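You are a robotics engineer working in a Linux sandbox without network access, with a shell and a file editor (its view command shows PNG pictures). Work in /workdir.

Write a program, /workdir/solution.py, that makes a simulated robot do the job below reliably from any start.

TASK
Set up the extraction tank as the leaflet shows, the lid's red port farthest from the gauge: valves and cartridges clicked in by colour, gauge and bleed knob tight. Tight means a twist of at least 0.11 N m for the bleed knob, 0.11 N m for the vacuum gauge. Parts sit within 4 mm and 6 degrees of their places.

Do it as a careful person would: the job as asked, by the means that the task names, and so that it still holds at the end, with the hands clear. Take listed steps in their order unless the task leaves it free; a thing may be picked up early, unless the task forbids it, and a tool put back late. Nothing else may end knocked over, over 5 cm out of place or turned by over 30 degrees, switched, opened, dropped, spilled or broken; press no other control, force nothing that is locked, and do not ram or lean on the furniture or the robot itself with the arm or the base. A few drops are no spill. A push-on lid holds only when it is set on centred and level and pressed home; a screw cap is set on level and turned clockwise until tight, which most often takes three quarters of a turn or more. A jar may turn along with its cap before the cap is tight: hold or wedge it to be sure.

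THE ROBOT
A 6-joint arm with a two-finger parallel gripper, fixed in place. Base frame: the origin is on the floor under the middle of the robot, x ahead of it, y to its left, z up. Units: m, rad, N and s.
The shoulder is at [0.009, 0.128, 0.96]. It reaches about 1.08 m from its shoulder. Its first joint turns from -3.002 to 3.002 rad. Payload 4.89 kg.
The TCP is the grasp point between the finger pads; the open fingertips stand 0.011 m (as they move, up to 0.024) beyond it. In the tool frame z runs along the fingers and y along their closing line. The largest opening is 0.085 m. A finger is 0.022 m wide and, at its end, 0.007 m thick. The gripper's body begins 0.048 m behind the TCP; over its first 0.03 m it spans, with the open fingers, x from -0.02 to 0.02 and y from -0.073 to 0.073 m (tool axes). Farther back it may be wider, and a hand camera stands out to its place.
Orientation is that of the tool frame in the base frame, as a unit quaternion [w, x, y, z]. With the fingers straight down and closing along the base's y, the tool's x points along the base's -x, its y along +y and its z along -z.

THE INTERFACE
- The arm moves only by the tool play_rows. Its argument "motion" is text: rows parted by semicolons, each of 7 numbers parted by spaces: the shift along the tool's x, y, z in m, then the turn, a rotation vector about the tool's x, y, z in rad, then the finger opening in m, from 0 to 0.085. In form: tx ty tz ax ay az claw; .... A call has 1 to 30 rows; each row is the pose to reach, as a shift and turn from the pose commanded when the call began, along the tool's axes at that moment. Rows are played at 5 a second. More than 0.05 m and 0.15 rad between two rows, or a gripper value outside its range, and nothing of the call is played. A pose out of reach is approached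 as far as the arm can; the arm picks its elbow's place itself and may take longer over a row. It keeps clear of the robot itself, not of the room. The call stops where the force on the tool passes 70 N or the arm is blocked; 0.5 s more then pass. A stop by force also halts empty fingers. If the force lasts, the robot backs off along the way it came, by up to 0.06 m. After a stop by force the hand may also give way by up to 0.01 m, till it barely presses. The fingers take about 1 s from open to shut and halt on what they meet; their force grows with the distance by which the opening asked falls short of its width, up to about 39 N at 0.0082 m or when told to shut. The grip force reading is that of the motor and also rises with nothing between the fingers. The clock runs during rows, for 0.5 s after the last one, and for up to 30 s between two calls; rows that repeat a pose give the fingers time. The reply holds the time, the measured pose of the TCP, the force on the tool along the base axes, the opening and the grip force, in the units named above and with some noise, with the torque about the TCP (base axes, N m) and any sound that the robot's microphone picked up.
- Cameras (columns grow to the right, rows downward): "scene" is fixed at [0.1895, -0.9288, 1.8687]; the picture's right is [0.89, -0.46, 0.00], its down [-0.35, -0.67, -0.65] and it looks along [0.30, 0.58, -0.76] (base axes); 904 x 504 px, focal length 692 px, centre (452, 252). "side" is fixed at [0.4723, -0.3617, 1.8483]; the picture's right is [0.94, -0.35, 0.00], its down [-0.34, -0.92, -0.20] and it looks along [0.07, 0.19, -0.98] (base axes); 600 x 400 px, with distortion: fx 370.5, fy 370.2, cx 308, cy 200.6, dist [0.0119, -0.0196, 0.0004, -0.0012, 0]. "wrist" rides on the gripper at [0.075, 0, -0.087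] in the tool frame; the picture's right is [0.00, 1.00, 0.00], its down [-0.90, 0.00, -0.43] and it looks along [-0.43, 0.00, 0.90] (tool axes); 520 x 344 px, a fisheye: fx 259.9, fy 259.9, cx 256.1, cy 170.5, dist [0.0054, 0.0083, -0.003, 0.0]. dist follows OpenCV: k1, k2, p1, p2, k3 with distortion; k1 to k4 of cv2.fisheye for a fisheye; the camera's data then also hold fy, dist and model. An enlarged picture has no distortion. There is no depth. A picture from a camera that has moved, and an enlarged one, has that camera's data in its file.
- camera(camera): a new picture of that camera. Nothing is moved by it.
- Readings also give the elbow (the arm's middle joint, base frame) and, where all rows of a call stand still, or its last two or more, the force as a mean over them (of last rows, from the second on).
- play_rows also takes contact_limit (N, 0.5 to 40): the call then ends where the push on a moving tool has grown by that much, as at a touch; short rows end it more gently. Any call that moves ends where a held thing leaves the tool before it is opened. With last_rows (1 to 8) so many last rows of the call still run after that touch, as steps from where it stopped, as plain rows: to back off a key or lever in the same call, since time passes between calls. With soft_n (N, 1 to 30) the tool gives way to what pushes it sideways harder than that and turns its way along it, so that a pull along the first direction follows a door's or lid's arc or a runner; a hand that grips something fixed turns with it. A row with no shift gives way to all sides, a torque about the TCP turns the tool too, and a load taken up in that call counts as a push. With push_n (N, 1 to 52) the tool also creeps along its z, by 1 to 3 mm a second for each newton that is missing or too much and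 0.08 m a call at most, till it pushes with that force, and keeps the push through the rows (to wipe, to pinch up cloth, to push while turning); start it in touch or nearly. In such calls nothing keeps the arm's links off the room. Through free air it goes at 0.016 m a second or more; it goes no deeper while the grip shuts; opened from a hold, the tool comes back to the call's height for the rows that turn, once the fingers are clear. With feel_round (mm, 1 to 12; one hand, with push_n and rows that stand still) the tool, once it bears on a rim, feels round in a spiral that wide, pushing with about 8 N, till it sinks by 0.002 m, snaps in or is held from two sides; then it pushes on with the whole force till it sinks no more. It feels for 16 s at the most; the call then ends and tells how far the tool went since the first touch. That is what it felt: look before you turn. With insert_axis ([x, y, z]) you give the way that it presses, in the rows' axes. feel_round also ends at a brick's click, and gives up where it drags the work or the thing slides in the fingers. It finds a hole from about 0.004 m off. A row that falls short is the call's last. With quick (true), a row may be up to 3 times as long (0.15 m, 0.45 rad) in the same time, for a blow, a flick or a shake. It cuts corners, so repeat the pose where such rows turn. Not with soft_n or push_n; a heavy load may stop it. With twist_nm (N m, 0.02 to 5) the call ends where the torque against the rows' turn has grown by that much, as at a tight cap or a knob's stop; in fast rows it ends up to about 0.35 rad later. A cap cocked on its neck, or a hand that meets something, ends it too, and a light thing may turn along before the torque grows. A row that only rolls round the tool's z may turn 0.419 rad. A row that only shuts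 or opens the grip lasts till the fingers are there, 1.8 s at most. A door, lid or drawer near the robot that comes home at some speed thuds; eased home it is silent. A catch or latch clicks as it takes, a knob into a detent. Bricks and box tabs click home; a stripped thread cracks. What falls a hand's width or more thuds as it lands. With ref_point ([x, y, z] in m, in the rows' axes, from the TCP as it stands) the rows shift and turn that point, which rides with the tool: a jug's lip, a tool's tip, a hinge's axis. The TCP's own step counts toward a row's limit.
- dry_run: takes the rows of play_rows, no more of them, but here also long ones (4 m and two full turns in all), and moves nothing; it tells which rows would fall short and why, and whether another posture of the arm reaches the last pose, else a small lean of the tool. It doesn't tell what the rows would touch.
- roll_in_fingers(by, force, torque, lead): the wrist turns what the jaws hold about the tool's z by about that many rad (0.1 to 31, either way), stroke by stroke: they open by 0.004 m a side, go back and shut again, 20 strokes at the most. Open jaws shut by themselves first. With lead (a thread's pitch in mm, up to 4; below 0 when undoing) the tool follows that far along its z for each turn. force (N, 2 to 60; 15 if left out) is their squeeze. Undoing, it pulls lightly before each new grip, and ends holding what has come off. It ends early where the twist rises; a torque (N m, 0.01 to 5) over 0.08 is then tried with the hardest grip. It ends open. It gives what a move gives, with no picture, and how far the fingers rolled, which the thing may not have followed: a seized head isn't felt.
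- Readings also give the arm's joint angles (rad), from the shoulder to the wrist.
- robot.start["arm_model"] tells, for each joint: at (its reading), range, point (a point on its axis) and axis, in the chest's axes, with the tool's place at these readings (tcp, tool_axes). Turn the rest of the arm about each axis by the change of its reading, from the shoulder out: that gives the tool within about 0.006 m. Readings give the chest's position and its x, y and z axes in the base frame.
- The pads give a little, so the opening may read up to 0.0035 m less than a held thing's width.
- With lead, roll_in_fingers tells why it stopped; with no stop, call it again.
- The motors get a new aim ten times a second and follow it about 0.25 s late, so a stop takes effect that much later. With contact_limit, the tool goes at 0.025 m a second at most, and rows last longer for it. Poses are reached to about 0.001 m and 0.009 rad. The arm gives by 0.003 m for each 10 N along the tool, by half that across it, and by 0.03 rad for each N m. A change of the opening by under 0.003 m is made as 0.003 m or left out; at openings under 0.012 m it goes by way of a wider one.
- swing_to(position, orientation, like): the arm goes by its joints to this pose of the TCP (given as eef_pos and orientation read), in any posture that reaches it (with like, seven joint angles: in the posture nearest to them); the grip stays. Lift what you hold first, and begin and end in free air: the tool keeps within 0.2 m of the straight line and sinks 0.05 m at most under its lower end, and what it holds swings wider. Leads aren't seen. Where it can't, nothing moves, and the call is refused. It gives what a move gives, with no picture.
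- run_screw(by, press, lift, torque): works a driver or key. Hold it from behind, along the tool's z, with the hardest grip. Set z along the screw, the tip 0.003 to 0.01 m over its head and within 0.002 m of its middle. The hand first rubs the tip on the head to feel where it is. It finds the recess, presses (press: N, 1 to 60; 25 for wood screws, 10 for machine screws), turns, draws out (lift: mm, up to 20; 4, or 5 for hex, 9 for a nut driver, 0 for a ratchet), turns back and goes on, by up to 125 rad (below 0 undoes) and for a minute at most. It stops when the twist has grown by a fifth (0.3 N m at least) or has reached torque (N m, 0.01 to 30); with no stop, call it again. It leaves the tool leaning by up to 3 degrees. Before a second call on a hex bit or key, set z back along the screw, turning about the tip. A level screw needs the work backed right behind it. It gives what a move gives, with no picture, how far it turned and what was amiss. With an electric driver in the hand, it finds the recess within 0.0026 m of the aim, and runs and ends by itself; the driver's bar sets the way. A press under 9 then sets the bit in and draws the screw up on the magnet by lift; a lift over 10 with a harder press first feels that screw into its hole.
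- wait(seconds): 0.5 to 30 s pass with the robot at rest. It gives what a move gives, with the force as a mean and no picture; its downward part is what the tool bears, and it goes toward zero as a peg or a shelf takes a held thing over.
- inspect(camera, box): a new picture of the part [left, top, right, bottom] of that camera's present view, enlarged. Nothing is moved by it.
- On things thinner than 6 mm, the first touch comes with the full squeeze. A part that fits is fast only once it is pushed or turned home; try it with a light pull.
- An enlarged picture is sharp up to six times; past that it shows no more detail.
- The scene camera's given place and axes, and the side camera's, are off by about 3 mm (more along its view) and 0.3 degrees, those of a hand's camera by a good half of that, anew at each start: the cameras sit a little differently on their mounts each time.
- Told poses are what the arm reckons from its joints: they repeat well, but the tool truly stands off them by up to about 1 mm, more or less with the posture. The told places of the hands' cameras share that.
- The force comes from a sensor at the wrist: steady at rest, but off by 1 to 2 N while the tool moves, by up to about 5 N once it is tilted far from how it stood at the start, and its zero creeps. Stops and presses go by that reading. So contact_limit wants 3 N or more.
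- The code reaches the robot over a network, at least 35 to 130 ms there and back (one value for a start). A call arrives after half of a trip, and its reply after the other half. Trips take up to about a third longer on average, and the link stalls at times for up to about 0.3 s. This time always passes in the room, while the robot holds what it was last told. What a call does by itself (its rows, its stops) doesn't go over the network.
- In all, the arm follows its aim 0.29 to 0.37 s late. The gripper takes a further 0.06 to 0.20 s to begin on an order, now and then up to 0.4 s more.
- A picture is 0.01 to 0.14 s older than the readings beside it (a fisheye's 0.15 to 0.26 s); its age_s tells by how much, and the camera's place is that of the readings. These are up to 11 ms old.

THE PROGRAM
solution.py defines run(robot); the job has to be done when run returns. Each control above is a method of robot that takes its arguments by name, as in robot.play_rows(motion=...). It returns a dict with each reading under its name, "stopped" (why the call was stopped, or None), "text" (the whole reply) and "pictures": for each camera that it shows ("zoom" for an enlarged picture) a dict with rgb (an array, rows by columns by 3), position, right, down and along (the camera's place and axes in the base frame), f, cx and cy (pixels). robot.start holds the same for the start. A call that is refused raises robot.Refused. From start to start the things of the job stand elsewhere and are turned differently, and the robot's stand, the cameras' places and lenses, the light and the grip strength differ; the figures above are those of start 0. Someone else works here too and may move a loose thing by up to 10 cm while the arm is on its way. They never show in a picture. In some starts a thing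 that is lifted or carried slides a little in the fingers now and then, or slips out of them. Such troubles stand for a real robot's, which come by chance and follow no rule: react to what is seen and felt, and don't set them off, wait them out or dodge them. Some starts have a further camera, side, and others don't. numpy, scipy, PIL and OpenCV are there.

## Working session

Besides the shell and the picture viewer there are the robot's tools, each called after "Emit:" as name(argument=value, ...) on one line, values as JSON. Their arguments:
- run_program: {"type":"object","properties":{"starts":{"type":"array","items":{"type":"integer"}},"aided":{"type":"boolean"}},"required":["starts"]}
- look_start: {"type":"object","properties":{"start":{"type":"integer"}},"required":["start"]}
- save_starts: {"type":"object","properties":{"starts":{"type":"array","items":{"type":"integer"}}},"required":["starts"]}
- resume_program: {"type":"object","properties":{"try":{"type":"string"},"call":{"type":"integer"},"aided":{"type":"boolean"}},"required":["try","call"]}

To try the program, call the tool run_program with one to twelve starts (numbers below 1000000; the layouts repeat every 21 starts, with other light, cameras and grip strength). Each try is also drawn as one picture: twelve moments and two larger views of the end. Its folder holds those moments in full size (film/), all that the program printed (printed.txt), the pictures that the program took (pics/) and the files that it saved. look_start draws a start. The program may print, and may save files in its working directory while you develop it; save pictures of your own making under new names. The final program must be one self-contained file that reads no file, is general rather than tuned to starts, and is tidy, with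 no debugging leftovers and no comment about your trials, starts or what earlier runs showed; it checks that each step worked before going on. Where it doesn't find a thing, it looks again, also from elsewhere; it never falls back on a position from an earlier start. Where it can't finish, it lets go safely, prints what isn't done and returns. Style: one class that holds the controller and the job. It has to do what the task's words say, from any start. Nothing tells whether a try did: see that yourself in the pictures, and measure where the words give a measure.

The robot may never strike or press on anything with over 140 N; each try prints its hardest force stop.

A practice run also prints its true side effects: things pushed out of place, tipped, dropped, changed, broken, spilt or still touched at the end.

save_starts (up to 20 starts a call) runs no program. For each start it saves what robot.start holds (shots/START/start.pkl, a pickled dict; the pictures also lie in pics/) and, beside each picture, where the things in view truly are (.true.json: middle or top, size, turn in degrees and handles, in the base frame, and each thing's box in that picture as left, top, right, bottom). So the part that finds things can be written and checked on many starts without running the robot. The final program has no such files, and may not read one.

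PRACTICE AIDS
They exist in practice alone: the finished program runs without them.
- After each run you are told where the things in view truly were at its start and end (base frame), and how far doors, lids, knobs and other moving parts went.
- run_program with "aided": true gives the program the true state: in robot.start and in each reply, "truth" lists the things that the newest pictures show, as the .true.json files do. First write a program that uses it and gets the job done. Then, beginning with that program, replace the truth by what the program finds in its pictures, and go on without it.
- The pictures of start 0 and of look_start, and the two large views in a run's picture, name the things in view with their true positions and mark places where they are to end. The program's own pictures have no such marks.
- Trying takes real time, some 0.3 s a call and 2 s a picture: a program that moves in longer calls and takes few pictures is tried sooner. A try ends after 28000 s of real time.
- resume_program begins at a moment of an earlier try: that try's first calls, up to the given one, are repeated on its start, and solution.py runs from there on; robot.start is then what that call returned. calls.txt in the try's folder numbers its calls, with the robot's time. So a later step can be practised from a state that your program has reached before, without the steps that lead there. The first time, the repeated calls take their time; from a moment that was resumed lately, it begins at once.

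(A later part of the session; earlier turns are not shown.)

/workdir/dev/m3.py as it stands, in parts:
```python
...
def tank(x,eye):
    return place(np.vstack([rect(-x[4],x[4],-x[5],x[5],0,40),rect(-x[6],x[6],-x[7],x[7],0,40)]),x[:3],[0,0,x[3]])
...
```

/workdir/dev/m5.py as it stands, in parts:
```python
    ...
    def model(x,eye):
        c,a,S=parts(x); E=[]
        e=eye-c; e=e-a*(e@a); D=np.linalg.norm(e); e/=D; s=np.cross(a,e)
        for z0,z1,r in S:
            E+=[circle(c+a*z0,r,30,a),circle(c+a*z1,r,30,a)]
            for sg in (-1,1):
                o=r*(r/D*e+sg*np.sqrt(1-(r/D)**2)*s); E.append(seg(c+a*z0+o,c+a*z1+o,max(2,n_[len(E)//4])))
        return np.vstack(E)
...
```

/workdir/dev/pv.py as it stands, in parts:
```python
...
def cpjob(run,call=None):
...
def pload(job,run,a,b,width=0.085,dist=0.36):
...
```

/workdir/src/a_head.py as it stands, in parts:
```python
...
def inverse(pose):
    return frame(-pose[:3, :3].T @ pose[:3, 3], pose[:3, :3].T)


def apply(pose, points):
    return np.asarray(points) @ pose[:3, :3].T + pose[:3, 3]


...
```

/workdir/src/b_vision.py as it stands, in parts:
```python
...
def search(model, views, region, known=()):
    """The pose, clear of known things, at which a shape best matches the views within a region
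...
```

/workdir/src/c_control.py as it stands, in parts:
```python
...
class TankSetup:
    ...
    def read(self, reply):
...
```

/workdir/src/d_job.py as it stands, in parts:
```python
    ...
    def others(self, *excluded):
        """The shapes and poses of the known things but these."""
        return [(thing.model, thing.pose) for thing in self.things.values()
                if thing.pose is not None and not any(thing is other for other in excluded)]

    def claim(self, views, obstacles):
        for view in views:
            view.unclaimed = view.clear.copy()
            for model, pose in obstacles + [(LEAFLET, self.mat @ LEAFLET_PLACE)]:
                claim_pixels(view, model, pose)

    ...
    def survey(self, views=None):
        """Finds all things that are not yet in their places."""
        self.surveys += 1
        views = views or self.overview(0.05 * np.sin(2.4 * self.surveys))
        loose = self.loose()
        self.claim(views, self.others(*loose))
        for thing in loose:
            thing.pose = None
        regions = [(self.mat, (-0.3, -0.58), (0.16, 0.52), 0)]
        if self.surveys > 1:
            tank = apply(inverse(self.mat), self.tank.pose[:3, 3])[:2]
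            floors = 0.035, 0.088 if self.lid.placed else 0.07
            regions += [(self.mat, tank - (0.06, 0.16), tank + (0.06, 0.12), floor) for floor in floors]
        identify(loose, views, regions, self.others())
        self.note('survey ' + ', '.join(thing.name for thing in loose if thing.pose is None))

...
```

```bash
cd /workdir; cat src/c_control.py src/bb_grips.py
```

```text
# ---------------------------------------------------------------- the controller and the job

class TankSetup:
    """Moves the arm, keeps track of the things on the bench and does the job."""

    WIDE = 0.085
    BENCH_GUESS = 0.75
    TRIES = 8
    GIVE = np.array([0.15, 0.15, 0.3]) * MM

    def __init__(self, robot):
        self.robot = robot
        self.opening = self.WIDE
        self.has_clicked = False
        self.read(robot.start)
        self.aim = self.tool
        self.learn_arm()
        self.mat = None
        self.held = None
        self.surveys = 0
        self.correction = frame()
        self.gains = 1.0
        shapes = {'tank': TANK, 'lid': LID, 'vial holder': HOLDER, 'vacuum gauge': GAUGE}
        shapes.update({f'{colour} cartridge': cartridge_shape(colour) for colour in LID_PORTS})
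        shapes.update(dict.fromkeys(VIAL_HOLES, VIAL))
        shapes['bleed knob'] = KNOB
        shapes.update({f'{colour} valve': valve_shape(colour) for colour in LID_PORTS})
        self.things = {name: Record(name=name, model=model, pose=None, placed=False, done=False, troubles=0)
                       for name, model in shapes.items()}
        self.tank, self.lid, self.holder = (self.things[name] for name in ('tank', 'lid', 'vial holder'))

    # ------------------------------------------------------------ the arm

    def learn_arm(self):
        """Takes the arm's measures and the hand camera's place from the start's data."""
        arm = self.robot.start['arm_model']
        points, axes = np.array(arm['point']), np.array(arm['axis'])
        side = axes[1]

        def span(a, b):
            return np.linalg.norm(np.cross(points[b] - points[a], side))

        centre = points[5] + axes[5] * ((points[6] - points[5]) @ axes[5])
        self.shoulder = points[0] + self.robot.start['chest position']
        self.stretch = span(1, 3) + span(3, 4) - 0.008
        self.wrist_side = (centre - points[0]) @ side
        self.wrist_length = np.linalg.norm(centre - points[5])
        self.hand_length = np.linalg.norm(arm['tcp'] - centre)
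        self.roll_limit = arm['range'][6][1] - 0.1
        self.lens = self.robot.start['pictures']['wrist']
        axes = np.array([self.lens['right'], self.lens['down'], self.lens['along']]).T
        self.mount = inverse(self.tool) @ frame(self.lens['position'], axes)

    def posture(self, tool):
        """The arm's posture at a tool pose: how far it is from full stretch, the roll and bend
        of its wrist, and where the wrist's joints are."""
        centre = tool[:3, 3] - self.hand_length * tool[:3, 2]
        offset = centre - self.shoulder
        swing = np.arctan2(offset[1], offset[0]) - np.arcsin(min(self.wrist_side / np.hypot(*offset[:2]), 1))
        side = np.array([-np.sin(swing), np.cos(swing), 0])
        inward = unit(np.cross(side, tool[:3, 2]))
        joint = centre + self.wrist_length * inward
        roll = np.arctan2(tool[:3, 0] @ np.cross(tool[:3, 2], inward), tool[:3, 0] @ inward)
        reach = joint - self.wrist_side * side - self.shoulder
        return Record(slack=self.stretch - np.linalg.norm(reach), roll=roll, bend=abs(side @ tool[:3, 2]),
                      outward=np.cross(side, Z), joints=np.array([centre, joint, joint - self.wrist_side * side]))

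    def reachable(self, tool, roll_room=0.0):
        posture = self.posture(tool)
        return posture.slack > 0 and abs(posture.roll) < self.roll_limit - roll_room and posture.bend < 0.9

    def drawn_in(self, tool):
        """The pose, moved towards the robot as far as it takes to reach it."""
        while (posture := self.posture(tool)).slack < 0:
            tool = frame(-0.003 * posture.outward) @ tool
        return tool

    def read(self, reply):
        w, x, y, z = reply['orientation']
        self.tool = frame(reply['eef_pos'], Rotation.from_quat([x, y, z, w]).as_matrix())
        self.width = reply['width']
        self.force = np.array(reply.get('mean force', reply['ft_force']))
        self.has_clicked |= any(sound in reply['text'].partition('heard')[2] for sound in ('snap', 'click'))
        self.reply = reply
        return reply

    def pause(self):
        """Lets the arm come to rest; gives the force on the tool."""
        self.read(self.robot.wait(seconds=0.5))
        return self.force

    def play(self, poses, openings=None, **options):
        """Plays tool poses as rows, counted from the pose last aimed at.

        Tells whether all were played; a stop that none of the options asks for is a trouble.
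        """
        rows = list(zip(poses, openings or itertools.repeat(self.opening)))
        for first in range(0, len(rows), 30):
            steps = [(inverse(self.aim) @ pose, opening) for pose, opening in rows[first:first + 30]]
            motion = '; '.join(' '.join(f'{value:.6f}' for value in (*step[:3, 3], *rotation_vector(step), opening))
                               for step, opening in steps)
            stopped = self.read(self.robot.play_rows(motion=motion, **options))['stopped']
            self.aim, self.opening = rows[first:first + 30][-1]
            if stopped or 'push_n' in options:
                self.aim = self.tool
            if stopped and not options:
                raise Trouble(f'the arm {stopped}')
            if stopped:
                return False
        return True

    def line(self, start, end, step=0.04):
        """Poses from start to end on a straight line, with the wrist rolling the way that it can."""
        tip = np.cross(start[:3, 2], end[:3, 2])
        tip = unit(tip) * np.arctan2(np.linalg.norm(tip), start[:3, 2] @ end[:3, 2])
        rolls = self.posture(start).roll, self.posture(end).roll
        poses = []
        for share in np.linspace(0, 1, 61)[1:]:
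            position = start[:3, 3] + share * (end[:3, 3] - start[:3, 3])
            pose = frame(position, frame(turn=share * tip)[:3, :3] @ start[:3, :3])
            poses.append(pose @ frame(turn=(rolls[0] + share * (rolls[1] - rolls[0]) - self.posture(pose).roll) * Z))
        if min(self.posture(pose).slack for pose in poses) < -0.004:
            poses = [self.drawn_in(pose) for pose in poses]
        steps = [inverse(a) @ b for a, b in zip([start] + poses, poses)]
        effort = np.cumsum([max(np.linalg.norm(s[:3, 3]) / step, np.linalg.norm(rotation_vector(s)) / 0.125) + 1e-9
                            for s in steps])
        rows = []
        for mark in np.linspace(0, effort[-1], int(effort[-1]) + 2)[1:]:
            i = min(np.searchsorted(effort, mark), len(poses) - 1)
            before = effort[i - 1] if i else 0.0
            back, undone = (effort[i] - mark) / (effort[i] - before), inverse(steps[i])
            rows.append(poses[i] @ frame(back * undone[:3, 3], back * rotation_vector(undone)))
        return rows

    def glide(self, target, step=0.04, **options):
        """Moves straight to a pose from where the tool is; tells whether nothing stopped the move."""
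        self.aim = self.tool
        return self.play(self.line(self.tool, target, step), **options)

    def home_in(self, target, within=0.3 * MM):
        """Removes what a move has left of the distance to a pose."""
        for _ in range(4):
            error = inverse(self.tool) @ target
            if np.linalg.norm(error[:3, 3]) < within and np.linalg.norm(rotation_vector(error)) < 0.005:
                return
            self.glide(target)

    def travel(self, target):
        """Goes to a pose by rising over everything on the bench, crossing and coming down."""
        ceiling = self.ceiling()
        start = self.aim = self.tool
        up, over = (self.drawn_in(raised(pose, max(ceiling - self.lowest(pose), 0))) for pose in (start, target))
        crossing = self.line(up, over)
        crossing = [raised(pose, np.clip(ceiling - self.lowest(pose), 0, 0.02)) for pose in crossing]
        poses = self.line(start, up) + crossing + self.line(over, target, 0.012)
        return self.play(poses + [target])

    def lowest(self, tool):
        """The height of the lowest point of the hand and what it holds."""
        points = [(x, y, 0.025) for x in (-0.011, 0.011) for y in (-0.05, 0.05)] + [(0.095, 0, -0.08)]
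        if self.held:
            points = np.vstack([points, apply(self.held.in_hand, self.held.thing.model.corners)])
        return min(apply(tool, points)[:, 2].min(), self.posture(tool).joints[:, 2].min() - 0.06)

    @staticmethod
    def top(thing):
        return apply(thing.pose, thing.model.corners)[:, 2].max()

    def ceiling(self):
        """A height at which the hand passes over everything on the bench."""
        tops = [self.top(thing) for thing in self.things.values()
                if thing.pose is not None and not (self.held and thing is self.held.thing)]
        return max(tops + [self.mat[2, 3] + 0.08]) + 0.025

    def set_opening(self, opening):
        self.opening = opening
        self.play([self.aim] * 2)

    # ------------------------------------------------------------ looking

    def picture(self, point, radius):
        """An enlarged picture of the hand camera of what lies within radius of a point."""
        local = apply(inverse(self.tool @ self.mount), point)
        distance = np.linalg.norm(local)
        angle = np.arctan2(np.linalg.norm(local[:2]), local[2])
        middle = np.array([self.lens['cx'], self.lens['cy']]) + self.lens['f'] * angle * unit(local[:2])
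        half = max(self.lens['f'] * np.arctan(radius / distance), 38)
        size = np.array(self.lens['rgb'].shape[1::-1])
        middle = np.clip(middle, min(half, 100), size - min(half, 100))
        box = np.r_[np.maximum(middle - half, 0), np.minimum(middle + half, size)]
        self.pause()
        picture = self.robot.inspect(camera='wrist', box=[int(value) for value in box])['pictures']['zoom']
        view = make_view(picture, distance, self.gains)
        view.camera = view.told @ self.correction
        for corners in finger_boxes(self.width):
            fill_hull(view.clear, project(view, apply(self.tool, list(itertools.product(*corners.T)))), 0)
        view.inner = cv2.erode(view.clear, np.ones((9, 9), np.uint8), borderValue=0)
        view.unclaimed = view.clear.copy()
        return view

    def viewpoint(self, point, distance, sideways=0.0, tilt=0.0, spin=0.0):
        """A reachable tool pose whose camera sees a point from above, clear of the fingers.

        The camera looks outwards by tilt (more if the arm is too short), stands off to one
        side by the angle sideways, and is turned about the vertical by spin.
        """
        offset = point - self.shoulder
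        outward = np.arctan2(offset[1], offset[0]) - np.arcsin(min(self.wrist_side / np.hypot(*offset[:2]), 1))
        for more in np.arange(0, 1.2, 0.05):
            turn = (frame(turn=outward * Z) @ frame(turn=-(tilt + more) * Y) @ frame(turn=spin * Z)
                    @ frame(turn=(np.pi + 0.24) * Y))
            sight = turn[:3, :3] @ unit(np.array([-0.245, np.tan(sideways), 1]))
            tool = frame(point - distance * sight) @ turn @ frame(-self.mount[:3, 3])
            if self.reachable(tool):
                return tool
        return self.drawn_in(tool)

    def view_from(self, point, radius, distance, **angles):
        tool = self.viewpoint(point, distance, **angles)
        self.travel(self.drawn_in(raised(tool, max(self.ceiling() - self.lowest(tool), 0))))
        return self.picture(point, radius)

    def find_mat(self):
        """Finds the work mat roughly in the scene camera's picture, to know where to look.
        The caps on the arm's joints are of a like colour, and so are left out."""
        view = make_view(self.robot.camera(camera='scene')['pictures']['scene'], 1.2)
        view.unclaimed = view.clear
        ball = unit(np.array(list(itertools.product((-1, 0, 1), repeat=3))))
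        joints = [(self.shoulder, 0.2), (self.reply['elbow'], 0.15)]
        for joint, radius in joints + [(joint, 0.08) for joint in self.posture(self.tool).joints]:
            fill_hull(view.clear, project(view, joint + radius * ball), 0)
        teal = cv2.blur(np.float32(view.maps[SURFACES.index('mat')] / 200 + 0.5) * view.clear, (5, 5))
        cell = 0.01
        grid = level_grid((0.2, -1), (1.4, 1), cell) + self.BENCH_GUESS * Z
        in_reach = np.linalg.norm(grid - self.shoulder * Z, axis=2) < self.stretch + 0.2
        results = []
        for yaw in np.radians(np.arange(-180, 180, 3)):
            points = apply(frame(turn=yaw * Z), grid)
            cover = cv2.blur(sample(teal, project(view, points)), np.int32(2 * MAT.anchor.half[::-1] / cell),
                             borderType=cv2.BORDER_CONSTANT) * in_reach
            results.append((cover.max(), frame(points.reshape(-1, 3)[cover.argmax()], yaw * Z)))
        cover, pose = max(results, key=lambda pair: pair[0])
        if cover < 0.25:
            return None
        return fit_colours(MAT, pose @ frame(np.r_[-MAT.anchor.at, 0]), [view], [0.016, 0.016, 0, 0, 0, 0.04], 4)

    def overview(self, shift=0.0):
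        """Overlapping pictures of the mat and the bench round it."""
        columns = np.linspace(-0.44, 0.4, 6) + shift
        if apply(inverse(self.mat), self.tool[:3, 3])[1] > 0:
            columns = columns[::-1]
        places = [(-0.15 + shift / 2, y, 0) for y in columns] + [(shift / 2, y, 0) for y in columns[::-1]]
        return [self.view_from(apply(self.mat, place), 0.2, 0.36, tilt=0.3) for place in places]


# ---------------------------------------------------------------- grips

RELIEF_CORNER = np.array([-0.45, -0.8])
FINGER_MARGINS = (1, 2, 3, 5)


def strips(corners, count):
    """Cuts the solid between the first and the second half of the corners into more than count strips."""
    rings = np.linspace(*np.split(corners, 2), int(count) + 2)
    return [np.vstack(pair) for pair in zip(rings, rings[1:])]


def pieces(part, pose):
    """The corners of pieces of a prism, small enough to map its slope at a pose as steps."""
    corners = apply(pose, part.corners)
    if part.radius:
        return strips(corners, (part.high - part.low) * np.sin(lean(pose)) / 0.005)
    across, along = np.abs(2 * part.half * pose[2, :2]) / 0.002
    return [piece for strip in strips(corners[[0, 1, 4, 5, 3, 2, 7, 6]], along)
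            for piece in strips(strip[[0, 2, 4, 6, 1, 3, 5, 7]], across)]


def relief(mat, obstacles):
    """Maps, in cells of 1 mm, of how high things stand on the bench, widened by various margins.

    The bench's ends, its back and the leaflet count as walls.
    """
    cells = level_grid(RELIEF_CORNER, -RELIEF_CORNER, MM)
    leaflet = np.where(np.abs(cells[..., 1]) < 0.26, (cells[..., 0] - 0.115) * 1.7, -1)
    heights = np.maximum(np.minimum(leaflet, 0.27), -0.008).astype(np.float32)
    heights[(cells[..., 0] > 0.36) | (np.abs(cells[..., 1] + 0.01) > 0.63) & (cells[..., 0] > -0.35)] = 1
    solids = [piece for model, pose in [(MAT, mat)] + obstacles
              for part in model.prisms for piece in pieces(part, inverse(mat) @ pose)]
    for points in sorted(solids, key=lambda points: points[:, 2].max()):
        fill_hull(heights, (points[:, :2] - RELIEF_CORNER)[:, ::-1] / MM, points[:, 2].max())
    widened = {margin: cv2.dilate(heights, cv2.getStructuringElement(cv2.MORPH_ELLIPSE, (2 * margin + 1,) * 2))
               for margin in (*FINGER_MARGINS, 8)}
    widened[55] = cv2.dilate(heights, np.ones((111, 111), np.uint8))
    return Record(origin=inverse(mat), heights=widened)


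def headroom(ground, points, margin):
    """How high the points are above all that stands within a margin, in mm, of them."""
    local = apply(ground.origin, points)
    heights = ground.heights[margin]
    cells = np.clip(np.rint((local[..., :2] - RELIEF_CORNER) / MM).astype(int), 0, np.array(heights.shape) - 1)
    return local[..., 2] - heights[cells[..., 0], cells[..., 1]]


def is_clear(model, tool, finger_points):
    """Whether fingers that hold a thing by its grip keep off its other parts."""
    boxes = np.sort(finger_boxes(2 * model.grip[0] + MM), axis=1) + np.array([[-1], [1]]) * (0.002, 0, 0.002)
    corners = apply(inverse(tool), model.corners)[:, None]
    return (not ((corners > boxes[:, 0]) & (corners < boxes[:, 1])).all(2).any()
            and min(prism_distance(part, finger_points).min() for part in model.prisms) > 0)


def across_grips(model):
    """Ways to hold a thing with the fingers closing across its axis.

    Each has the tool's pose in the thing's frame, the angle between tool and axis, and a
    measure of how firmly it holds. Grips that show the camera a cartridge end-on count less.
    """
    radius, low, high = model.grip
    tip = fingertip(2 * radius)
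    axis = np.arange(low + 0.5 * MM, high, MM)[:, None] * Z
    fingers = np.vstack(hand_points(2 * radius + MM))
    widest = 45 if model.flat else 150
    angles = [sign * angle for angle in (15, 30, 37.5, 45, 52.5, 60, 75, 90, 120, 135, 150) for sign in (1, -1)]
    grips = []
    for angle in np.radians([0] + [angle for angle in angles if abs(angle) <= widest]):
        corner = np.array([-0.011 * np.sign(np.tan(angle + 1e-6)), 0, tip])
        depths = [11] if angle == 0 else [8, 11] if abs(angle) < 0.3 else [5, 6, 7, 8.5, 11]
        is_obtuse, is_end_on = abs(angle) > 2, model.kind == 'cartridge' and -1.1 < angle < 0
        stations = np.arange(low, high + 0.012, (high - low) / 8) - 0.012 * is_obtuse
        for depth, station in itertools.product(np.array(depths) * MM, stations):
            tool = frame((np.sign(angle + 1e-6) * depth, 0, station + MM), (np.pi - angle) * Y) @ frame(-corner)
            local = apply(inverse(tool), axis)
            held = axis[(np.abs(local[:, 0]) < 0.011) & (np.abs(local[:, 2] - tip + 0.0185) < 0.0185), 2]
            points = apply(tool, fingers)
            if len(held) >= (4 if is_obtuse else 7) and is_clear(model, tool, points):
                firmness = 3 * min(len(held), 14) / 14 + 2 * min(depth / 0.007, 1) - 2 * is_end_on
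                grips.append(Record(tool=tool, angle=angle, width=2 * radius, firmness=firmness, depth=depth,
                                    foot=points[:, 2].min(), middle=held.mean()))
    return grips


def rough_grips(model):
    """Ways to pinch a lying thing from any side, good enough to carry it out of a tight spot."""
    surface = np.vstack([np.linspace(*np.split(part.corners, 2), 12).reshape(-1, 3) for part in model.prisms])
    middle = anchor_point(model) if model.kind == 'valve' else model.middle
    grips = []
    for roll, offset in itertools.product(np.radians(np.arange(0, 360, 15)), np.arange(-9, 10, 3) * MM):
        upright = frame(middle, -np.pi / 2 * Y) @ frame(turn=roll * Z) @ frame(offset * X)
        local = apply(inverse(upright), surface)
        across = local[np.abs(local[:, 0]) < 0.012, 1]
        if (width := np.ptp(across)) > 0.079:
            continue
        for depth, tilt in ((0.005, 0), (0.003, 0), (0.0035, 0.28), (0.0035, -0.28)):
            tool = upright @ frame((0, across.min() + width / 2, depth), tilt * Y) @ frame(-fingertip(width) * Z)
            firmness = np.cos(4 * roll) + 500 * (depth - abs(offset * tilt)) - 200 * abs(offset)
            grips.append(Record(tool=tool, angle=None, width=width, firmness=firmness))
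    return grips


def spun(pose, count):
    """A round thing's pose turned about its axis in equal steps, the first with its y level."""
    level = np.arctan2(-pose[2, 1], -pose[2, 0]) if not is_standing(pose) else 0.0
    return [pose @ frame(turn=(level + angle) * Z) for angle in np.linspace(0, 2 * np.pi, count, endpoint=False)]


def centred(in_hand, grip):
    """A thing's pose in the tool frame once the closing fingers have squared it up."""
    if grip.angle is None:
        return in_hand
    axis, pivot = in_hand[:3, 2], apply(in_hand, grip.middle * Z)
    return frame(pivot * (1, 0, 1), np.cross(axis, unit(axis * (1, 0, 1)))) @ frame(-pivot) @ in_hand
```

```bash
cd /workdir; cat dev/pv.py; cat dev/t_det2.py; ls runs/032_start57 | head -30; ls runs/032_start57/*.state | tail -8; grep -n "def identify" -A48 src/b_vision.py
```

```text
"""views from a run's pics/ folder; job from a checkpoint"""
exec(open('/workdir/dev/nv.py').read())
import json,time,os,resource
def log(*a): pass
TankSetup.note=lambda *a,**k: None
class R:
    def __init__(s,i): s.start=pickle.load(open(f'/workdir/shots/{i%21 if not os.path.exists(f"/workdir/shots/{i}") else i}/start.pkl','rb'))
def cpjob(run,call=None):
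    i=int(run.split('start')[1]); job=TankSetup(R(i))
    cps=sorted(glob.glob(f'/workdir/runs/{run}/cp*.state'))
    if call is not None: cps=[c for c in cps if int(c[-10:-6])<=call]
    if cps:
        state=pickle.load(open(cps[-1],'rb'))
        for n,d in state.pop('_things').items(): vars(job.things[n]).update(d)
        state.pop('_calls'); job.__dict__.update(state)
    return job
def pload(job,run,a,b,width=0.085,dist=0.36):
    vs=[]
    for f in sorted(glob.glob(f'/workdir/runs/{run}/pics/*_zoom.json'),key=lambda f:int(os.path.basename(f).split('_')[0])):
        if a<=int(os.path.basename(f).split('_')[0])<=b:
            p=json.load(open(f)); p['rgb']=cv2.imread(f[:-4]+'png')[...,::-1].copy()
            v=make_view(p,dist,job.gains); v.camera=v.told@job.correction; v.tool=v.told@inverse(job.mount)
            for corners in finger_boxes(width):
                fill_hull(v.clear,project(v,apply(v.tool,list(itertools.product(*corners.T)))),0)
            v.inner=cv2.erode(v.clear,np.ones((9,9),np.uint8),borderValue=0); v.unclaimed=v.clear.copy(); vs.append(v)
    return vs
def truth(i): return json.load(open(f'/workdir/shots/{i%21}/pics/000_scene.true.json'))['things']
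def tname(n):
    if n.startswith('vial ') and n!='vial holder': return 'collecting vial'
    return {'lid':'tank lid'}.get(n,n.replace(' valve',' flow valve'))
def rss(): return resource.getrusage(0).ru_maxrss//1024
def calibrate(job,run):
    vs=pload(job,run,2,55)[:12]; job.gains=balance(vs)
    for v in vs: develop(v,job.gains)
    return vs
"""replays find_tank + survey on the saved pictures of runs: t_det2.py RUN..."""
exec(open('/workdir/dev/pv.py').read())
def replay(run,tweak=None):
    i=int(run.split('start')[1]); job=TankSetup(R(i))
    def pic(f):
        p=json.load(open(f)); p['rgb']=cv2.imread(f[:-4]+'png')[...,::-1].copy()
        if tweak: p['rgb']=tweak(p['rgb'])
        return p
    job.robot.camera=lambda camera: dict(pictures=dict(scene=pic(f'/workdir/runs/{run}/pics/001_scene.json')))
    files=iter(sorted(glob.glob(f'/workdir/runs/{run}/pics/*_zoom.json'),key=lambda f:int(os.path.basename(f).split('_')[0])))
    def view_from(point,radius,distance,**k):
        p=pic(next(files)); v=make_view(p,np.linalg.norm(point-p['position']),job.gains); v.camera=v.told@job.correction; v.tool=v.told@inverse(job.mount)
        for corners in finger_boxes(0.085): fill_hull(v.clear,project(v,apply(v.tool,list(itertools.product(*corners.T)))),0)
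        v.inner=cv2.erode(v.clear,np.ones((9,9),np.uint8),borderValue=0); v.unclaimed=v.clear.copy(); return v
    job.view_from=view_from
    sv=job.find_tank(); return job,sv,i
def report(run,tweak=None):
    t0=time.time(); job,sv,i=replay(run,tweak); job.survey(sv); Q=[]
    for th in job.loose():
        if th.pose is None: print(run,th.name,'NONE'); continue
        cc=apply(th.pose,th.model.middle)
        T=min([t for t in truth(i) if t['name']==tname(th.name)],key=lambda t:np.linalg.norm(cc-t['centre']))
        e=(cc-T['centre'])*1e3; tl=np.degrees(lean(th.pose))
        job.claim(sv,job.others(th)); Q.append('%s%d'%(th.model.kind[:2],100*match(th.model,th.pose,best_views(th.model,th.pose,sv))))
        if np.linalg.norm(e)>4.5 or abs(tl-T.get('tilt',0))>8: print(run,th.name,'BAD err',e.round(1),'tilt',round(tl),T.get('tilt'))
    print(run,round(time.time()-t0),'s',rss(),'MB',job.gains,' '.join(Q),flush=True)
if __name__=='__main__':
    for run in sys.argv[1:]: report(run)
calls.txt
cp0055.state
cp0170.state
cp0199.state
cp0350.state
cp0501.state
cp0652.state
cp0680.state
cp0752.state
cp0788.state
cp0817.state
cp0850.state
cp0920.state
cp0989.state
cp1017.state
cp1089.state
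cp1157.state
cp1223.state
cp1313.state
cp1342.state
cp1493.state
cp1644.state
cp1795.state
cp1893.state
cp1921.state
cp1989.state
cp2140.state
cp2291.state
film
film.png
runs/032_start57/cp1493.state
runs/032_start57/cp1644.state
runs/032_start57/cp1795.state
runs/032_start57/cp1893.state
runs/032_start57/cp1921.state
runs/032_start57/cp1989.state
runs/032_start57/cp2140.state
runs/032_start57/cp2291.state
445:def identify(things, views, regions, known):
446-    """Searches some regions for things, the most distinct first, each claiming its pixels."""
447-    found = {}
448-    while things:
449-        distinct = [thing for thing in things if found.get(id(thing.model), (None, 0))[1] > 0.65]
450-        for thing in distinct or things:
451-            if id(thing.model) not in found:
452-                found[id(thing.model)] = max((search(thing.model, views, region, known) for region in regions),
453-                                             key=lambda pair: pair[1])
454-        thing = max(distinct or things, key=lambda thing: found[id(thing.model)][1] - thing.model.least)
455-        pose, quality = found.pop(id(thing.model))
456-        if quality < thing.model.least:
457-            return
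458-        thing.pose, known = pose, known + [(thing.model, pose)]
459-        for view in views:
460-            claim_pixels(view, thing.model, pose)
461-        things = [other for other in things if other is not thing]
462-        found = {id(other.model): rival for other in things if (rival := found.get(id(other.model)))
463-                 and rival[1] > 0.65 and not overlap(thing.model, pose, other.model, rival[0])}
464-
```

```bash
cd /workdir; cat dev/build.py
```

```text
"""build.py [extra.py ...] [resume=runs/X/cpNNNN.state] [stop=name]"""
import sys,glob,base64
s=''.join(open(f).read() for f in sorted(glob.glob('/workdir/src/*.py')))
opts=dict(a.split('=',1) for a in sys.argv[1:] if '=' in a)
extras=[a for a in sys.argv[1:] if '=' not in a]
if extras:
    s+='\n\nRESUME = %r\nSTOP = %r\n'%(base64.b64encode(open(opts['resume'],'rb').read()).decode() if 'resume' in opts else None, opts.get('stop'))
else:
    s=''.join(l for l in s.splitlines(True) if not l.lstrip().startswith(('self.note(','log(')))
for extra in extras: s+='\n\n'+open(extra).read()
open('/workdir/solution.py','w').write(s)
compile(s,'solution.py','exec')
```

```bash
cd /workdir; cat > dev/t_wide.py <<'EOF'
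exec(open('/workdir/dev/pv.py').read())
run='032_start57'
job=cpjob(run)
files=sorted(glob.glob(f'/workdir/runs/{run}/pics/*_zoom.json'),key=lambda f:int(os.path.basename(f).split('_')[0]))
nums=[int(os.path.basename(f).split('_')[0]) for f in files]
print(nums[-70:])
for k in range(1,5):
    sel=nums[-12*k-OFF:len(nums)-12*(k-1)-OFF] if (OFF:=int(sys.argv[1]))>=0 else None
    vs=pload(job,run,sel[0],sel[-1],width=0.0)
    th=job.things['yellow cartridge']; th.pose=None
    job.claim(vs,job.others(th))
    t=time.time()
    pose,q=search(th.model,vs,(job.mat,(-0.3,-0.63),(0.16,0.6),0),job.others(th))
    print(k,len(vs),q,th.model.least,None if pose is None else (apply(pose,th.model.middle).round(3),apply(inverse(job.mat),apply(pose,th.model.middle)).round(3)),time.time()-t)
EOF
sed -i 's/sel=nums\[-12\*k-OFF:len(nums)-12\*(k-1)-OFF\] if (OFF:=int(sys.argv\[1\]))>=0 else None/OFF=int(sys.argv[1]); sel=nums[-12*k-OFF:len(nums)-12*(k-1)-OFF]/' dev/t_wide.py; python3 dev/t_wide.py 2; tail -5 runs/032_start57/log.txt | cut -c1-200
```

```text
[2304, 2307, 2310, 2313, 2316, 2319, 2323, 2326, 2329, 2332, 2335, 2338, 2341, 2344, 2347, 2350, 2353, 2356, 2360, 2363, 2366, 2369, 2372, 2375, 2378, 2381, 2384, 2387, 2390, 2393, 2396, 2399, 2402, 2405, 2408, 2411, 2414, 2417, 2420, 2423, 2426, 2429, 2432, 2435, 2438, 2441, 2444, 2447, 2450, 2454, 2457, 2460, 2463, 2466, 2469, 2472, 2475, 2478, 2481, 2484, 2487, 2490, 2493, 2496, 2499, 2502, 2505, 2508, 2512, 2515]
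1 12 0.0 0.4 None 0.5595917701721191
2 12 0.5170609737682966 0.4 (array([ 0.77, -0.56,  0.75]), array([-0.08, -0.6 ,  0.  ])) 1.2823359966278076
3 12 0.48484358471998634 0.4 (array([ 0.77, -0.56,  0.75]), array([-0.08, -0.6 ,  0.  ])) 1.8052752017974854
4 12 0.5289111846960323 0.4 (array([ 0.77, -0.56,  0.75]), array([-0.08, -0.6 , -0.  ])) 1.0689876079559326
[4271|2399] survey vacuum gauge, yellow cartridge, green valve  tcp [ 805.1 -404.7 1008.9] w 0.0 F [-0.8  0.2  0.7] T [-0.04, -0.11, -0.02]  
[4331|2435] survey vacuum gauge, yellow cartridge, green valve  tcp [ 843.5 -328.1 1010. ] w 0.0 F [-0.6  0.1  0.9] T [-0.08, -0.08, -0.03]  
[4331|2435] TROUBLE the yellow cartridge was not found  tcp [ 843.5 -328.1 1010. ] w 0.0 F [-0.6  0.1  0.9] T [-0.08, -0.08, -0.03]  
[4368|2442] follow lid at [838.5  46.6 840.9] tilt 0.0 q 0.92 moved [ 0.1  0.  -0.1] [-0.  -0.   0.1] | err [-0.5 -0.4 -1.1] tilt 0 (94)
GAVE UP yellow cartridge []
```

```bash
cd /workdir; python3 - <<'EOF'
p='src/d_job.py'; s=open(p).read()
old="""            regions += [(self.mat, tank - (0.06, 0.16), tank + (0.06, 0.12), floor) for floor in floors]
"""
new="""            regions = [(self.mat, (-0.3, -0.63), (0.16, 0.6), 0)]
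            regions += [(self.mat, tank - (0.06, 0.16), tank + (0.06, 0.12), floor) for floor in floors]
"""
assert old in s
s=s.replace(old,new)
s=s.replace('''"""Finds all things that are not yet in their places."""''','''"""Finds all things that are not yet in their places; when looking again, also at the
        bench's ends and on the tank."""''')
open(p,'w').write(s)
EOF
python3 dev/build.py; wc -l solution.py; awk 'length>120' solution.py | wc -l; grep -nE "note\(|log\(|open\(|pickle|truth|trial|debug|TODO|print\(" solution.py; python3 -m pyflakes solution.py 2>&1 | head; sed -n 1,275p solution.py
```

```text
1816 solution.py
0
79:def footprint(pose):
400:                    trial = nudged(pose, sign * move, pivot)
401:                    if (value := score(trial)) > best:
402:                        best, pose = value, trial
412:    return climb(lambda trial: colour_match(model, trial, views)[0], pose, pivot, steps, rounds)
425:    def contrasts(trial, gaps, shifts=np.zeros(1)):
430:            outside, inside = (project(view, apply(trial, middles + side * MM * outward)) for side in (gap, -gap))
431:            seen = np.sum((apply(inverse(trial), view.camera[:3, 3]) - points) * outward, 1) < 0.004
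438:    trials = []
442:        trials.append((sums.max(0).sum(), turned @ frame(np.r_[shifts[sums.argmax(0)], 0])))
443:    pose = climb(lambda trial: contrasts(trial, (0.3, 0.6))[0].sum(), max(trials, key=lambda pair: pair[0])[1],
645:    return max(fits, key=lambda trial: match(model, trial, views)
646:               - 25 * np.linalg.norm(apply(trial, model.middle) - apply(pose, model.middle)))
651:    def evidence(trial):
653:                  if unit(apply(inverse(trial), view.camera[:3, 3]) - VIAL_MOUTH.middle)[2] > 0.4]
654:        return edge_match(VIAL_MOUTH, trial, facing) - (0.2 if is_standing(trial) else 0.3) if facing else 0.0
1542:            return frame() if is_askew else footprint(pose) @ inverse(footprint(lid)), quality
1806:            print(f'Stopped: {error}.')
1812:        print(f'Not done: {names}.' if names else 'The tank is set up.')
python3.13: No module named pyflakes
"""Sets up the extraction tank in the order of its leaflet.

Bleed knob, gauge, vial holder, vials, lid, valves, cartridges. Things are found by matching
their shapes to pictures of the hand camera, grips are planned against these shapes, and each
step is checked by force, sound or sight before the next one begins.

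A pose is a 4 x 4 matrix in the base frame. Shapes are written in millimetres; all else is in
metres, radians and newtons.
"""
import contextlib
import functools
import itertools
from types import SimpleNamespace as Record

import cv2
import numpy as np
from scipy.spatial.transform import Rotation

MM = 1e-3
X, Y, Z = np.eye(3)
SURFACES = ('red', 'yellow', 'green', 'blue', 'brass', 'brown', 'black', 'white', 'hole', 'mat', 'grey')
MAT_COLOUR = np.array([86, 136, 140])
ORDER = ('knob', 'gauge', 'holder', 'vial', 'lid', 'valve', 'cartridge')
LID_PORTS = {'red': 72, 'yellow': 32, 'green': -32, 'blue': -72}
TANK_PORTS = {'bleed knob': (-26, -130, 50), 'vacuum gauge': (18, -130, 50)}
VIAL_HOLES = {'vial 1': 72, 'vial 2': 32, 'vial 3': -32, 'vial 4': -72}
THREAD_LEAD = 1.5 * MM / (2 * np.pi)
TIGHT = 0.11


class Trouble(Exception):
    """A step of the job did not work."""


# ---------------------------------------------------------------- geometry

def frame(position=(0, 0, 0), turn=(0, 0, 0)):
    """The pose with this position and this rotation vector or matrix."""
    pose = np.eye(4)
    pose[:3, :3] = turn if np.ndim(turn) == 2 else cv2.Rodrigues(np.array(turn, float))[0]
    pose[:3, 3] = position
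    return pose


def inverse(pose):
    return frame(-pose[:3, :3].T @ pose[:3, 3], pose[:3, :3].T)


def apply(pose, points):
    return np.asarray(points) @ pose[:3, :3].T + pose[:3, 3]


def rotation_vector(pose):
    return Rotation.from_matrix(pose[:3, :3]).as_rotvec()


def unit(vector):
    return vector / (np.linalg.norm(vector, axis=-1, keepdims=True) + 1e-12)


def raised(pose, height):
    return frame(height * Z) @ pose


def nudged(pose, step, pivot):
    """The pose after a shift step[:3] and a turn step[3:] about pivot, all in its own axes."""
    return pose @ frame(pivot + step[:3], step[3:]) @ frame(-pivot)


def lean(pose):
    """The angle between the pose's z and the vertical."""
    return np.arccos(np.clip(pose[2, 2], -1, 1))


def heading(pose):
    return np.arctan2(pose[1, 0], pose[0, 0])


def footprint(pose):
    """The level pose on the floor right under a pose."""
    return frame(pose[:3, 3] * (1, 1, 0), heading(pose) * Z)


def level_grid(low, high, cell):
    """Points at height zero that fill the rectangle between two corners."""
    ticks = [np.arange(first, last, cell) for first, last in zip(low, high)]
    return np.stack(np.meshgrid(*ticks, [0.0], indexing='ij'), -1)[:, :, 0]


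# ---------------------------------------------------------------- shapes

def prism(colour, z, half, at=(0, 0), edges='all'):
    """An upright cylinder (half is its radius) or box (half is its half size in x and y).

    edges tells which of its edges show: 'all', only the 'top', all but the top ('foot') or 'none'.
    """
    is_round = np.ndim(half) == 0
    half = np.broadcast_to(half, 2) * MM
    at = np.array(at) * MM
    if is_round:
        angles = np.linspace(0, 2 * np.pi, 20, endpoint=False)
        outline = np.c_[np.cos(angles), np.sin(angles)] * half
    else:
        outline = np.array([(1, 1), (-1, 1), (-1, -1), (1, -1)]) * half
    corners = np.array([(*point, level * MM) for level in z for point in outline + at])
    return Record(colour=colour, low=z[0] * MM, high=z[1] * MM, half=half, at=at,
                  radius=half[0] if is_round else 0.0, corners=corners, edges=edges)


def shape(kind, prisms, anchor=0, grip=None, flat=False, least=0.4):
    """A thing's shape.

    anchor is the prism by which it is spotted, grip the radius and the span along z of what to
    hold it by, and least the match from which on it counts as seen.
    """
    corners = np.vstack([part.corners for part in prisms])
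    middle = (corners.min(0) + corners.max(0)) / 2
    return Record(kind=kind, prisms=prisms, anchor=prisms[anchor], grip=grip and np.array(grip) * MM,
                  flat=flat, least=least, corners=corners, middle=middle,
                  size=np.linalg.norm(corners - middle, axis=1).max())


def valve_shape(colour):
    return shape('valve', [prism('white', (0, 20), 2.5), prism(colour, (20, 36), 8.35),
                           prism(None, (36, 36), 4.2, edges='top')], 1, (8.35, 20, 36))


def cartridge_shape(colour):
    return shape('cartridge', [prism('white', (0, 9), 2.1), prism('white', (9, 43), 7.85),
                               prism(colour, (43, 67), 7.85), prism('white', (67, 72.5), 7.85, edges='none'),
                               prism('white', (72.5, 74), 10)], 2, (7.85, 9, 72))


KNOB = shape('knob', [prism('brass', (0, 10), 5), prism('brass', (10, 14), 7),
                      prism('brass', (14, 26), 10.8)], 2, (10.8, 14, 26), least=0.3)
GAUGE = shape('gauge', [prism('brass', (0, 10), 5), prism('brass', (10, 24), 7),
                        prism('black', (24, 41.5), 21, edges='foot'), prism('white', (42, 42), 19.2, edges='top')],
              2, (21, 24, 42))
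VIAL_MOUTH = shape('mouth', [prism('brown', (56, 56), 8.7, edges='top')])
VIAL = shape('vial', [prism(None, (0, 1.5), 9, edges='none'), prism('brown', (1.5, 56), 10), VIAL_MOUTH.anchor],
             1, (10, 0, 56), least=0.2)
HOLDER = shape('holder', [prism('white', (-22, -20), (33, 88), edges='top'),
                          prism('white', (-22, 0), (20, 92), edges='top'),
                          *[prism('hole', (0.01, 0.01), 10.55, (0, y), edges='top') for y in VIAL_HOLES.values()],
                          prism('white', (0, 28), 4.5, edges='none'),
                          prism('white', (28, 44), 8, edges='none')], 3, (8, 28, 44), flat=True)
LID = shape('lid', [prism(None, (-18, -10), (35, 95), edges='none'),
                    prism('white', (-10, 0), (44, 104), edges='top'),
                    *[prism(colour, (0.01, 0.01), 12.35, (0, y), edges='top') for colour, y in LID_PORTS.items()],
                    *[prism(None, (0.02, 0.02), 4, (0, y), edges='top') for y in LID_PORTS.values()],
                    prism('black', (0, 22), 7.8, edges='none')], 2, (7.8, 0, 22), flat=True)
TANK = shape('tank', [prism('white', (0, 38), (42, 22), (0, -124), edges='top'),
                      *[prism('brass', (38, z), 10, (x, y)) for x, y, z in TANK_PORTS.values()],
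                      *[prism(None, (z, z), 6.3, (x, y), edges='top') for x, y, z in TANK_PORTS.values()],
                      prism(None, (14, 24), (5, 13), (0, -159), edges='none'),
                      *[prism('glass', (0, 80), (3, 102), (x, 0), edges='none') for x in (-39, 39)],
                      *[prism('glass', (0, 80), (42, 3), (0, y), edges='none') for y in (-99, 99)]], 1, flat=True)
RIM = shape('rim', [prism('glass', (80, 80), (42, 102), edges='top'),
                    prism('glass', (37, 37), (42, 22), (0, -124), edges='top')], flat=True)
MAT = shape('mat', [prism('mat', (-8, 0), (164.5, 379), (-64.5, -19), edges='none'),
                    prism('grey', (0, 23), (10, 88), (-115, 250), edges='top'),
                    prism('grey', (0, 12), (10, 88), (-125, -288), edges='top'),
                    prism('grey', (0, 13), (12.5, 52.5), (-45, -300), edges='top'),
                    prism('grey', (0, 14), (17.7, 95.7), (-195, -288), edges='top'),
                    *[prism('grey', (0, 10), (33, 6), (-22, y), edges='none') for y in (195, 295)]], flat=True)
LEAFLET = shape('leaflet', [prism('white', (0, 300), (2, 250))])
LEAFLET_PLACE = frame((0.13, -0.01, -0.008), 0.55 * Y)


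def outline_distance(part, points):
    """The signed distance of points from a prism's outline, seen along z."""
    excess = np.abs(points[..., :2] - part.at) - part.half + part.radius
    outside = np.hypot(np.maximum(excess[..., 0], 0), np.maximum(excess[..., 1], 0))
    return outside + np.minimum(np.maximum(excess[..., 0], excess[..., 1]), 0) - part.radius


def prism_distance(part, points):
    """The signed distance of points from a prism."""
    across = outline_distance(part, points)
    along = np.maximum(part.low - points[..., 2], points[..., 2] - part.high)
    return np.hypot(np.maximum(across, 0), np.maximum(along, 0)) + np.minimum(np.maximum(across, along), 0)


def hidden(prisms, points, eye):
    """Which of the points the prisms hide from the eye."""
    rays = unit(eye - points)
    rise = np.where(np.abs(rays[:, 2]) < 1e-6, 1e-6, rays[:, 2])
    covered = np.zeros(len(points), bool)
    for part in prisms:
        if part.colour == 'glass' or part.high == part.low:
            continue
        ends = (np.array([[part.low - 1e-5], [part.high + 1e-5]]) - points[:, 2]) / rise
        first, last = np.maximum(ends.min(0), 0.5 * MM), np.minimum(ends.max(0), 1.0)
        nearest = np.sum((part.at - points[:, :2]) * rays[:, :2], 1) / (np.sum(rays[:, :2] ** 2, 1) + 1e-9)
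        probes = points + rays * np.array([first, last, np.clip(nearest, first, last)])[..., None]
        covered |= (first <= last) & (outline_distance(part, probes).min(0) < -0.1 * MM)
    return covered


def visible_edges(model, eye, spacing):
    """Points on the edges that a shape shows to the eye, with the edges' directions there."""
    lines = []

    def add_line(start, end):
        steps = np.linspace(0.08, 0.92, max(2, int(np.linalg.norm(end - start) / spacing)))[:, None]
        lines.append(np.hstack([start + steps * (end - start), np.tile(unit(end - start), (len(steps), 1))]))

    for part in model.prisms:
        if part.edges == 'none':
            continue
        if not part.radius:
            for start, end in zip(part.corners[4:], np.roll(part.corners[4:], 1, 0)):
                add_line(start, end)
            continue
        angles = np.linspace(0, 2 * np.pi, max(12, int(6.3 * part.radius / spacing)), endpoint=False)
        ring = np.c_[np.cos(angles), np.sin(angles), 0 * angles]
        for level in {'all': (part.low, part.high), 'top': (part.high,), 'foot': (part.low,)}[part.edges]:
            if part.high > part.low or eye[2] > level:
                lines.append(np.hstack([ring * part.radius + (*part.at, level), np.cross(Z, ring)]))
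        offset = np.r_[eye[:2] - part.at, 0]
        ratio = part.radius / (np.linalg.norm(offset) + 1e-9)
        if part.edges != 'top' and ratio < 0.7:
            for side in (-1, 1):
                out = part.radius * (ratio * unit(offset) + side * np.sqrt(1 - ratio ** 2) * np.cross(Z, unit(offset)))
                add_line(out + (*part.at, part.low), out + (*part.at, part.high))
    edges = np.vstack(lines)
    return edges[~hidden(model.prisms, edges[:, :3], eye)]


# ---------------------------------------------------------------- the hand

def fingertip(opening):
    """How far the fingertips stand beyond the TCP."""
    return np.sqrt(0.0571 ** 2 - (opening / 2 - 0.005) ** 2) - 0.0329


def finger_boxes(opening):
    """Opposite corners, in the tool frame, of boxes round the pads and links of both fingers."""
    half, tip = opening / 2, fingertip(opening)
    boxes = [((-0.011, half, tip - 0.038), (0.011, half + 0.007, tip)),
             ((-0.008, half + 0.007, tip - 0.038), (0.008, half + 0.013, tip - 0.006)),
             ((-0.015, half + 0.002, tip - 0.06), (0.015, half + 0.031, tip - 0.036)),
             ((-0.02, 0, -0.1), (0.02, max(0.056, half + 0.031), tip - 0.058))]
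    return [np.array(box) * (1, side, 1) for box in boxes for side in (1, -1)]


def box_points(box, spacing):
    """Points on the faces of a box."""
    ticks = [np.linspace(a, b, 2 + int(abs(b - a) / spacing)) for a, b in box.T]
    grid = np.array(list(itertools.product(*ticks)))
    return grid[np.isclose(grid[:, None], box).any((1, 2))]


@functools.lru_cache(None)
def gap_points(width):
    """Points in the tool frame round the space between the pads."""
    tip = fingertip(width)
    return box_points(np.array([(-0.011, -width / 2 - 0.003, tip - 0.02), (0.011, width / 2 + 0.003, tip)]), 0.004)


@functools.lru_cache(None)
def hand_points(opening):
    """Points in the tool frame on the ends of the fingers, and on the rest of the hand and its camera."""
    boxes = finger_boxes(opening) + [np.array([(0.04, -0.016, -0.125), (0.1, 0.016, -0.08)]),
                                     np.array([(-0.06, -0.02, -0.12), (-0.03, 0.02, -0.078)])]
    barrel = [(0.04 * np.cos(angle), 0.04 * np.sin(angle), z)
              for angle in np.arange(0, 6.28, 0.35) for z in np.arange(-0.2, -0.07, 0.012)]
    return (np.vstack([box_points(box, 0.004) for box in boxes[:4]]),
            np.vstack([box_points(box, 0.012) for box in boxes[4:]] + [barrel]))

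# ---------------------------------------------------------------- pictures

def ramp(values, low, high):
    return np.clip((values - low) / (high - low), 0, 1)
```

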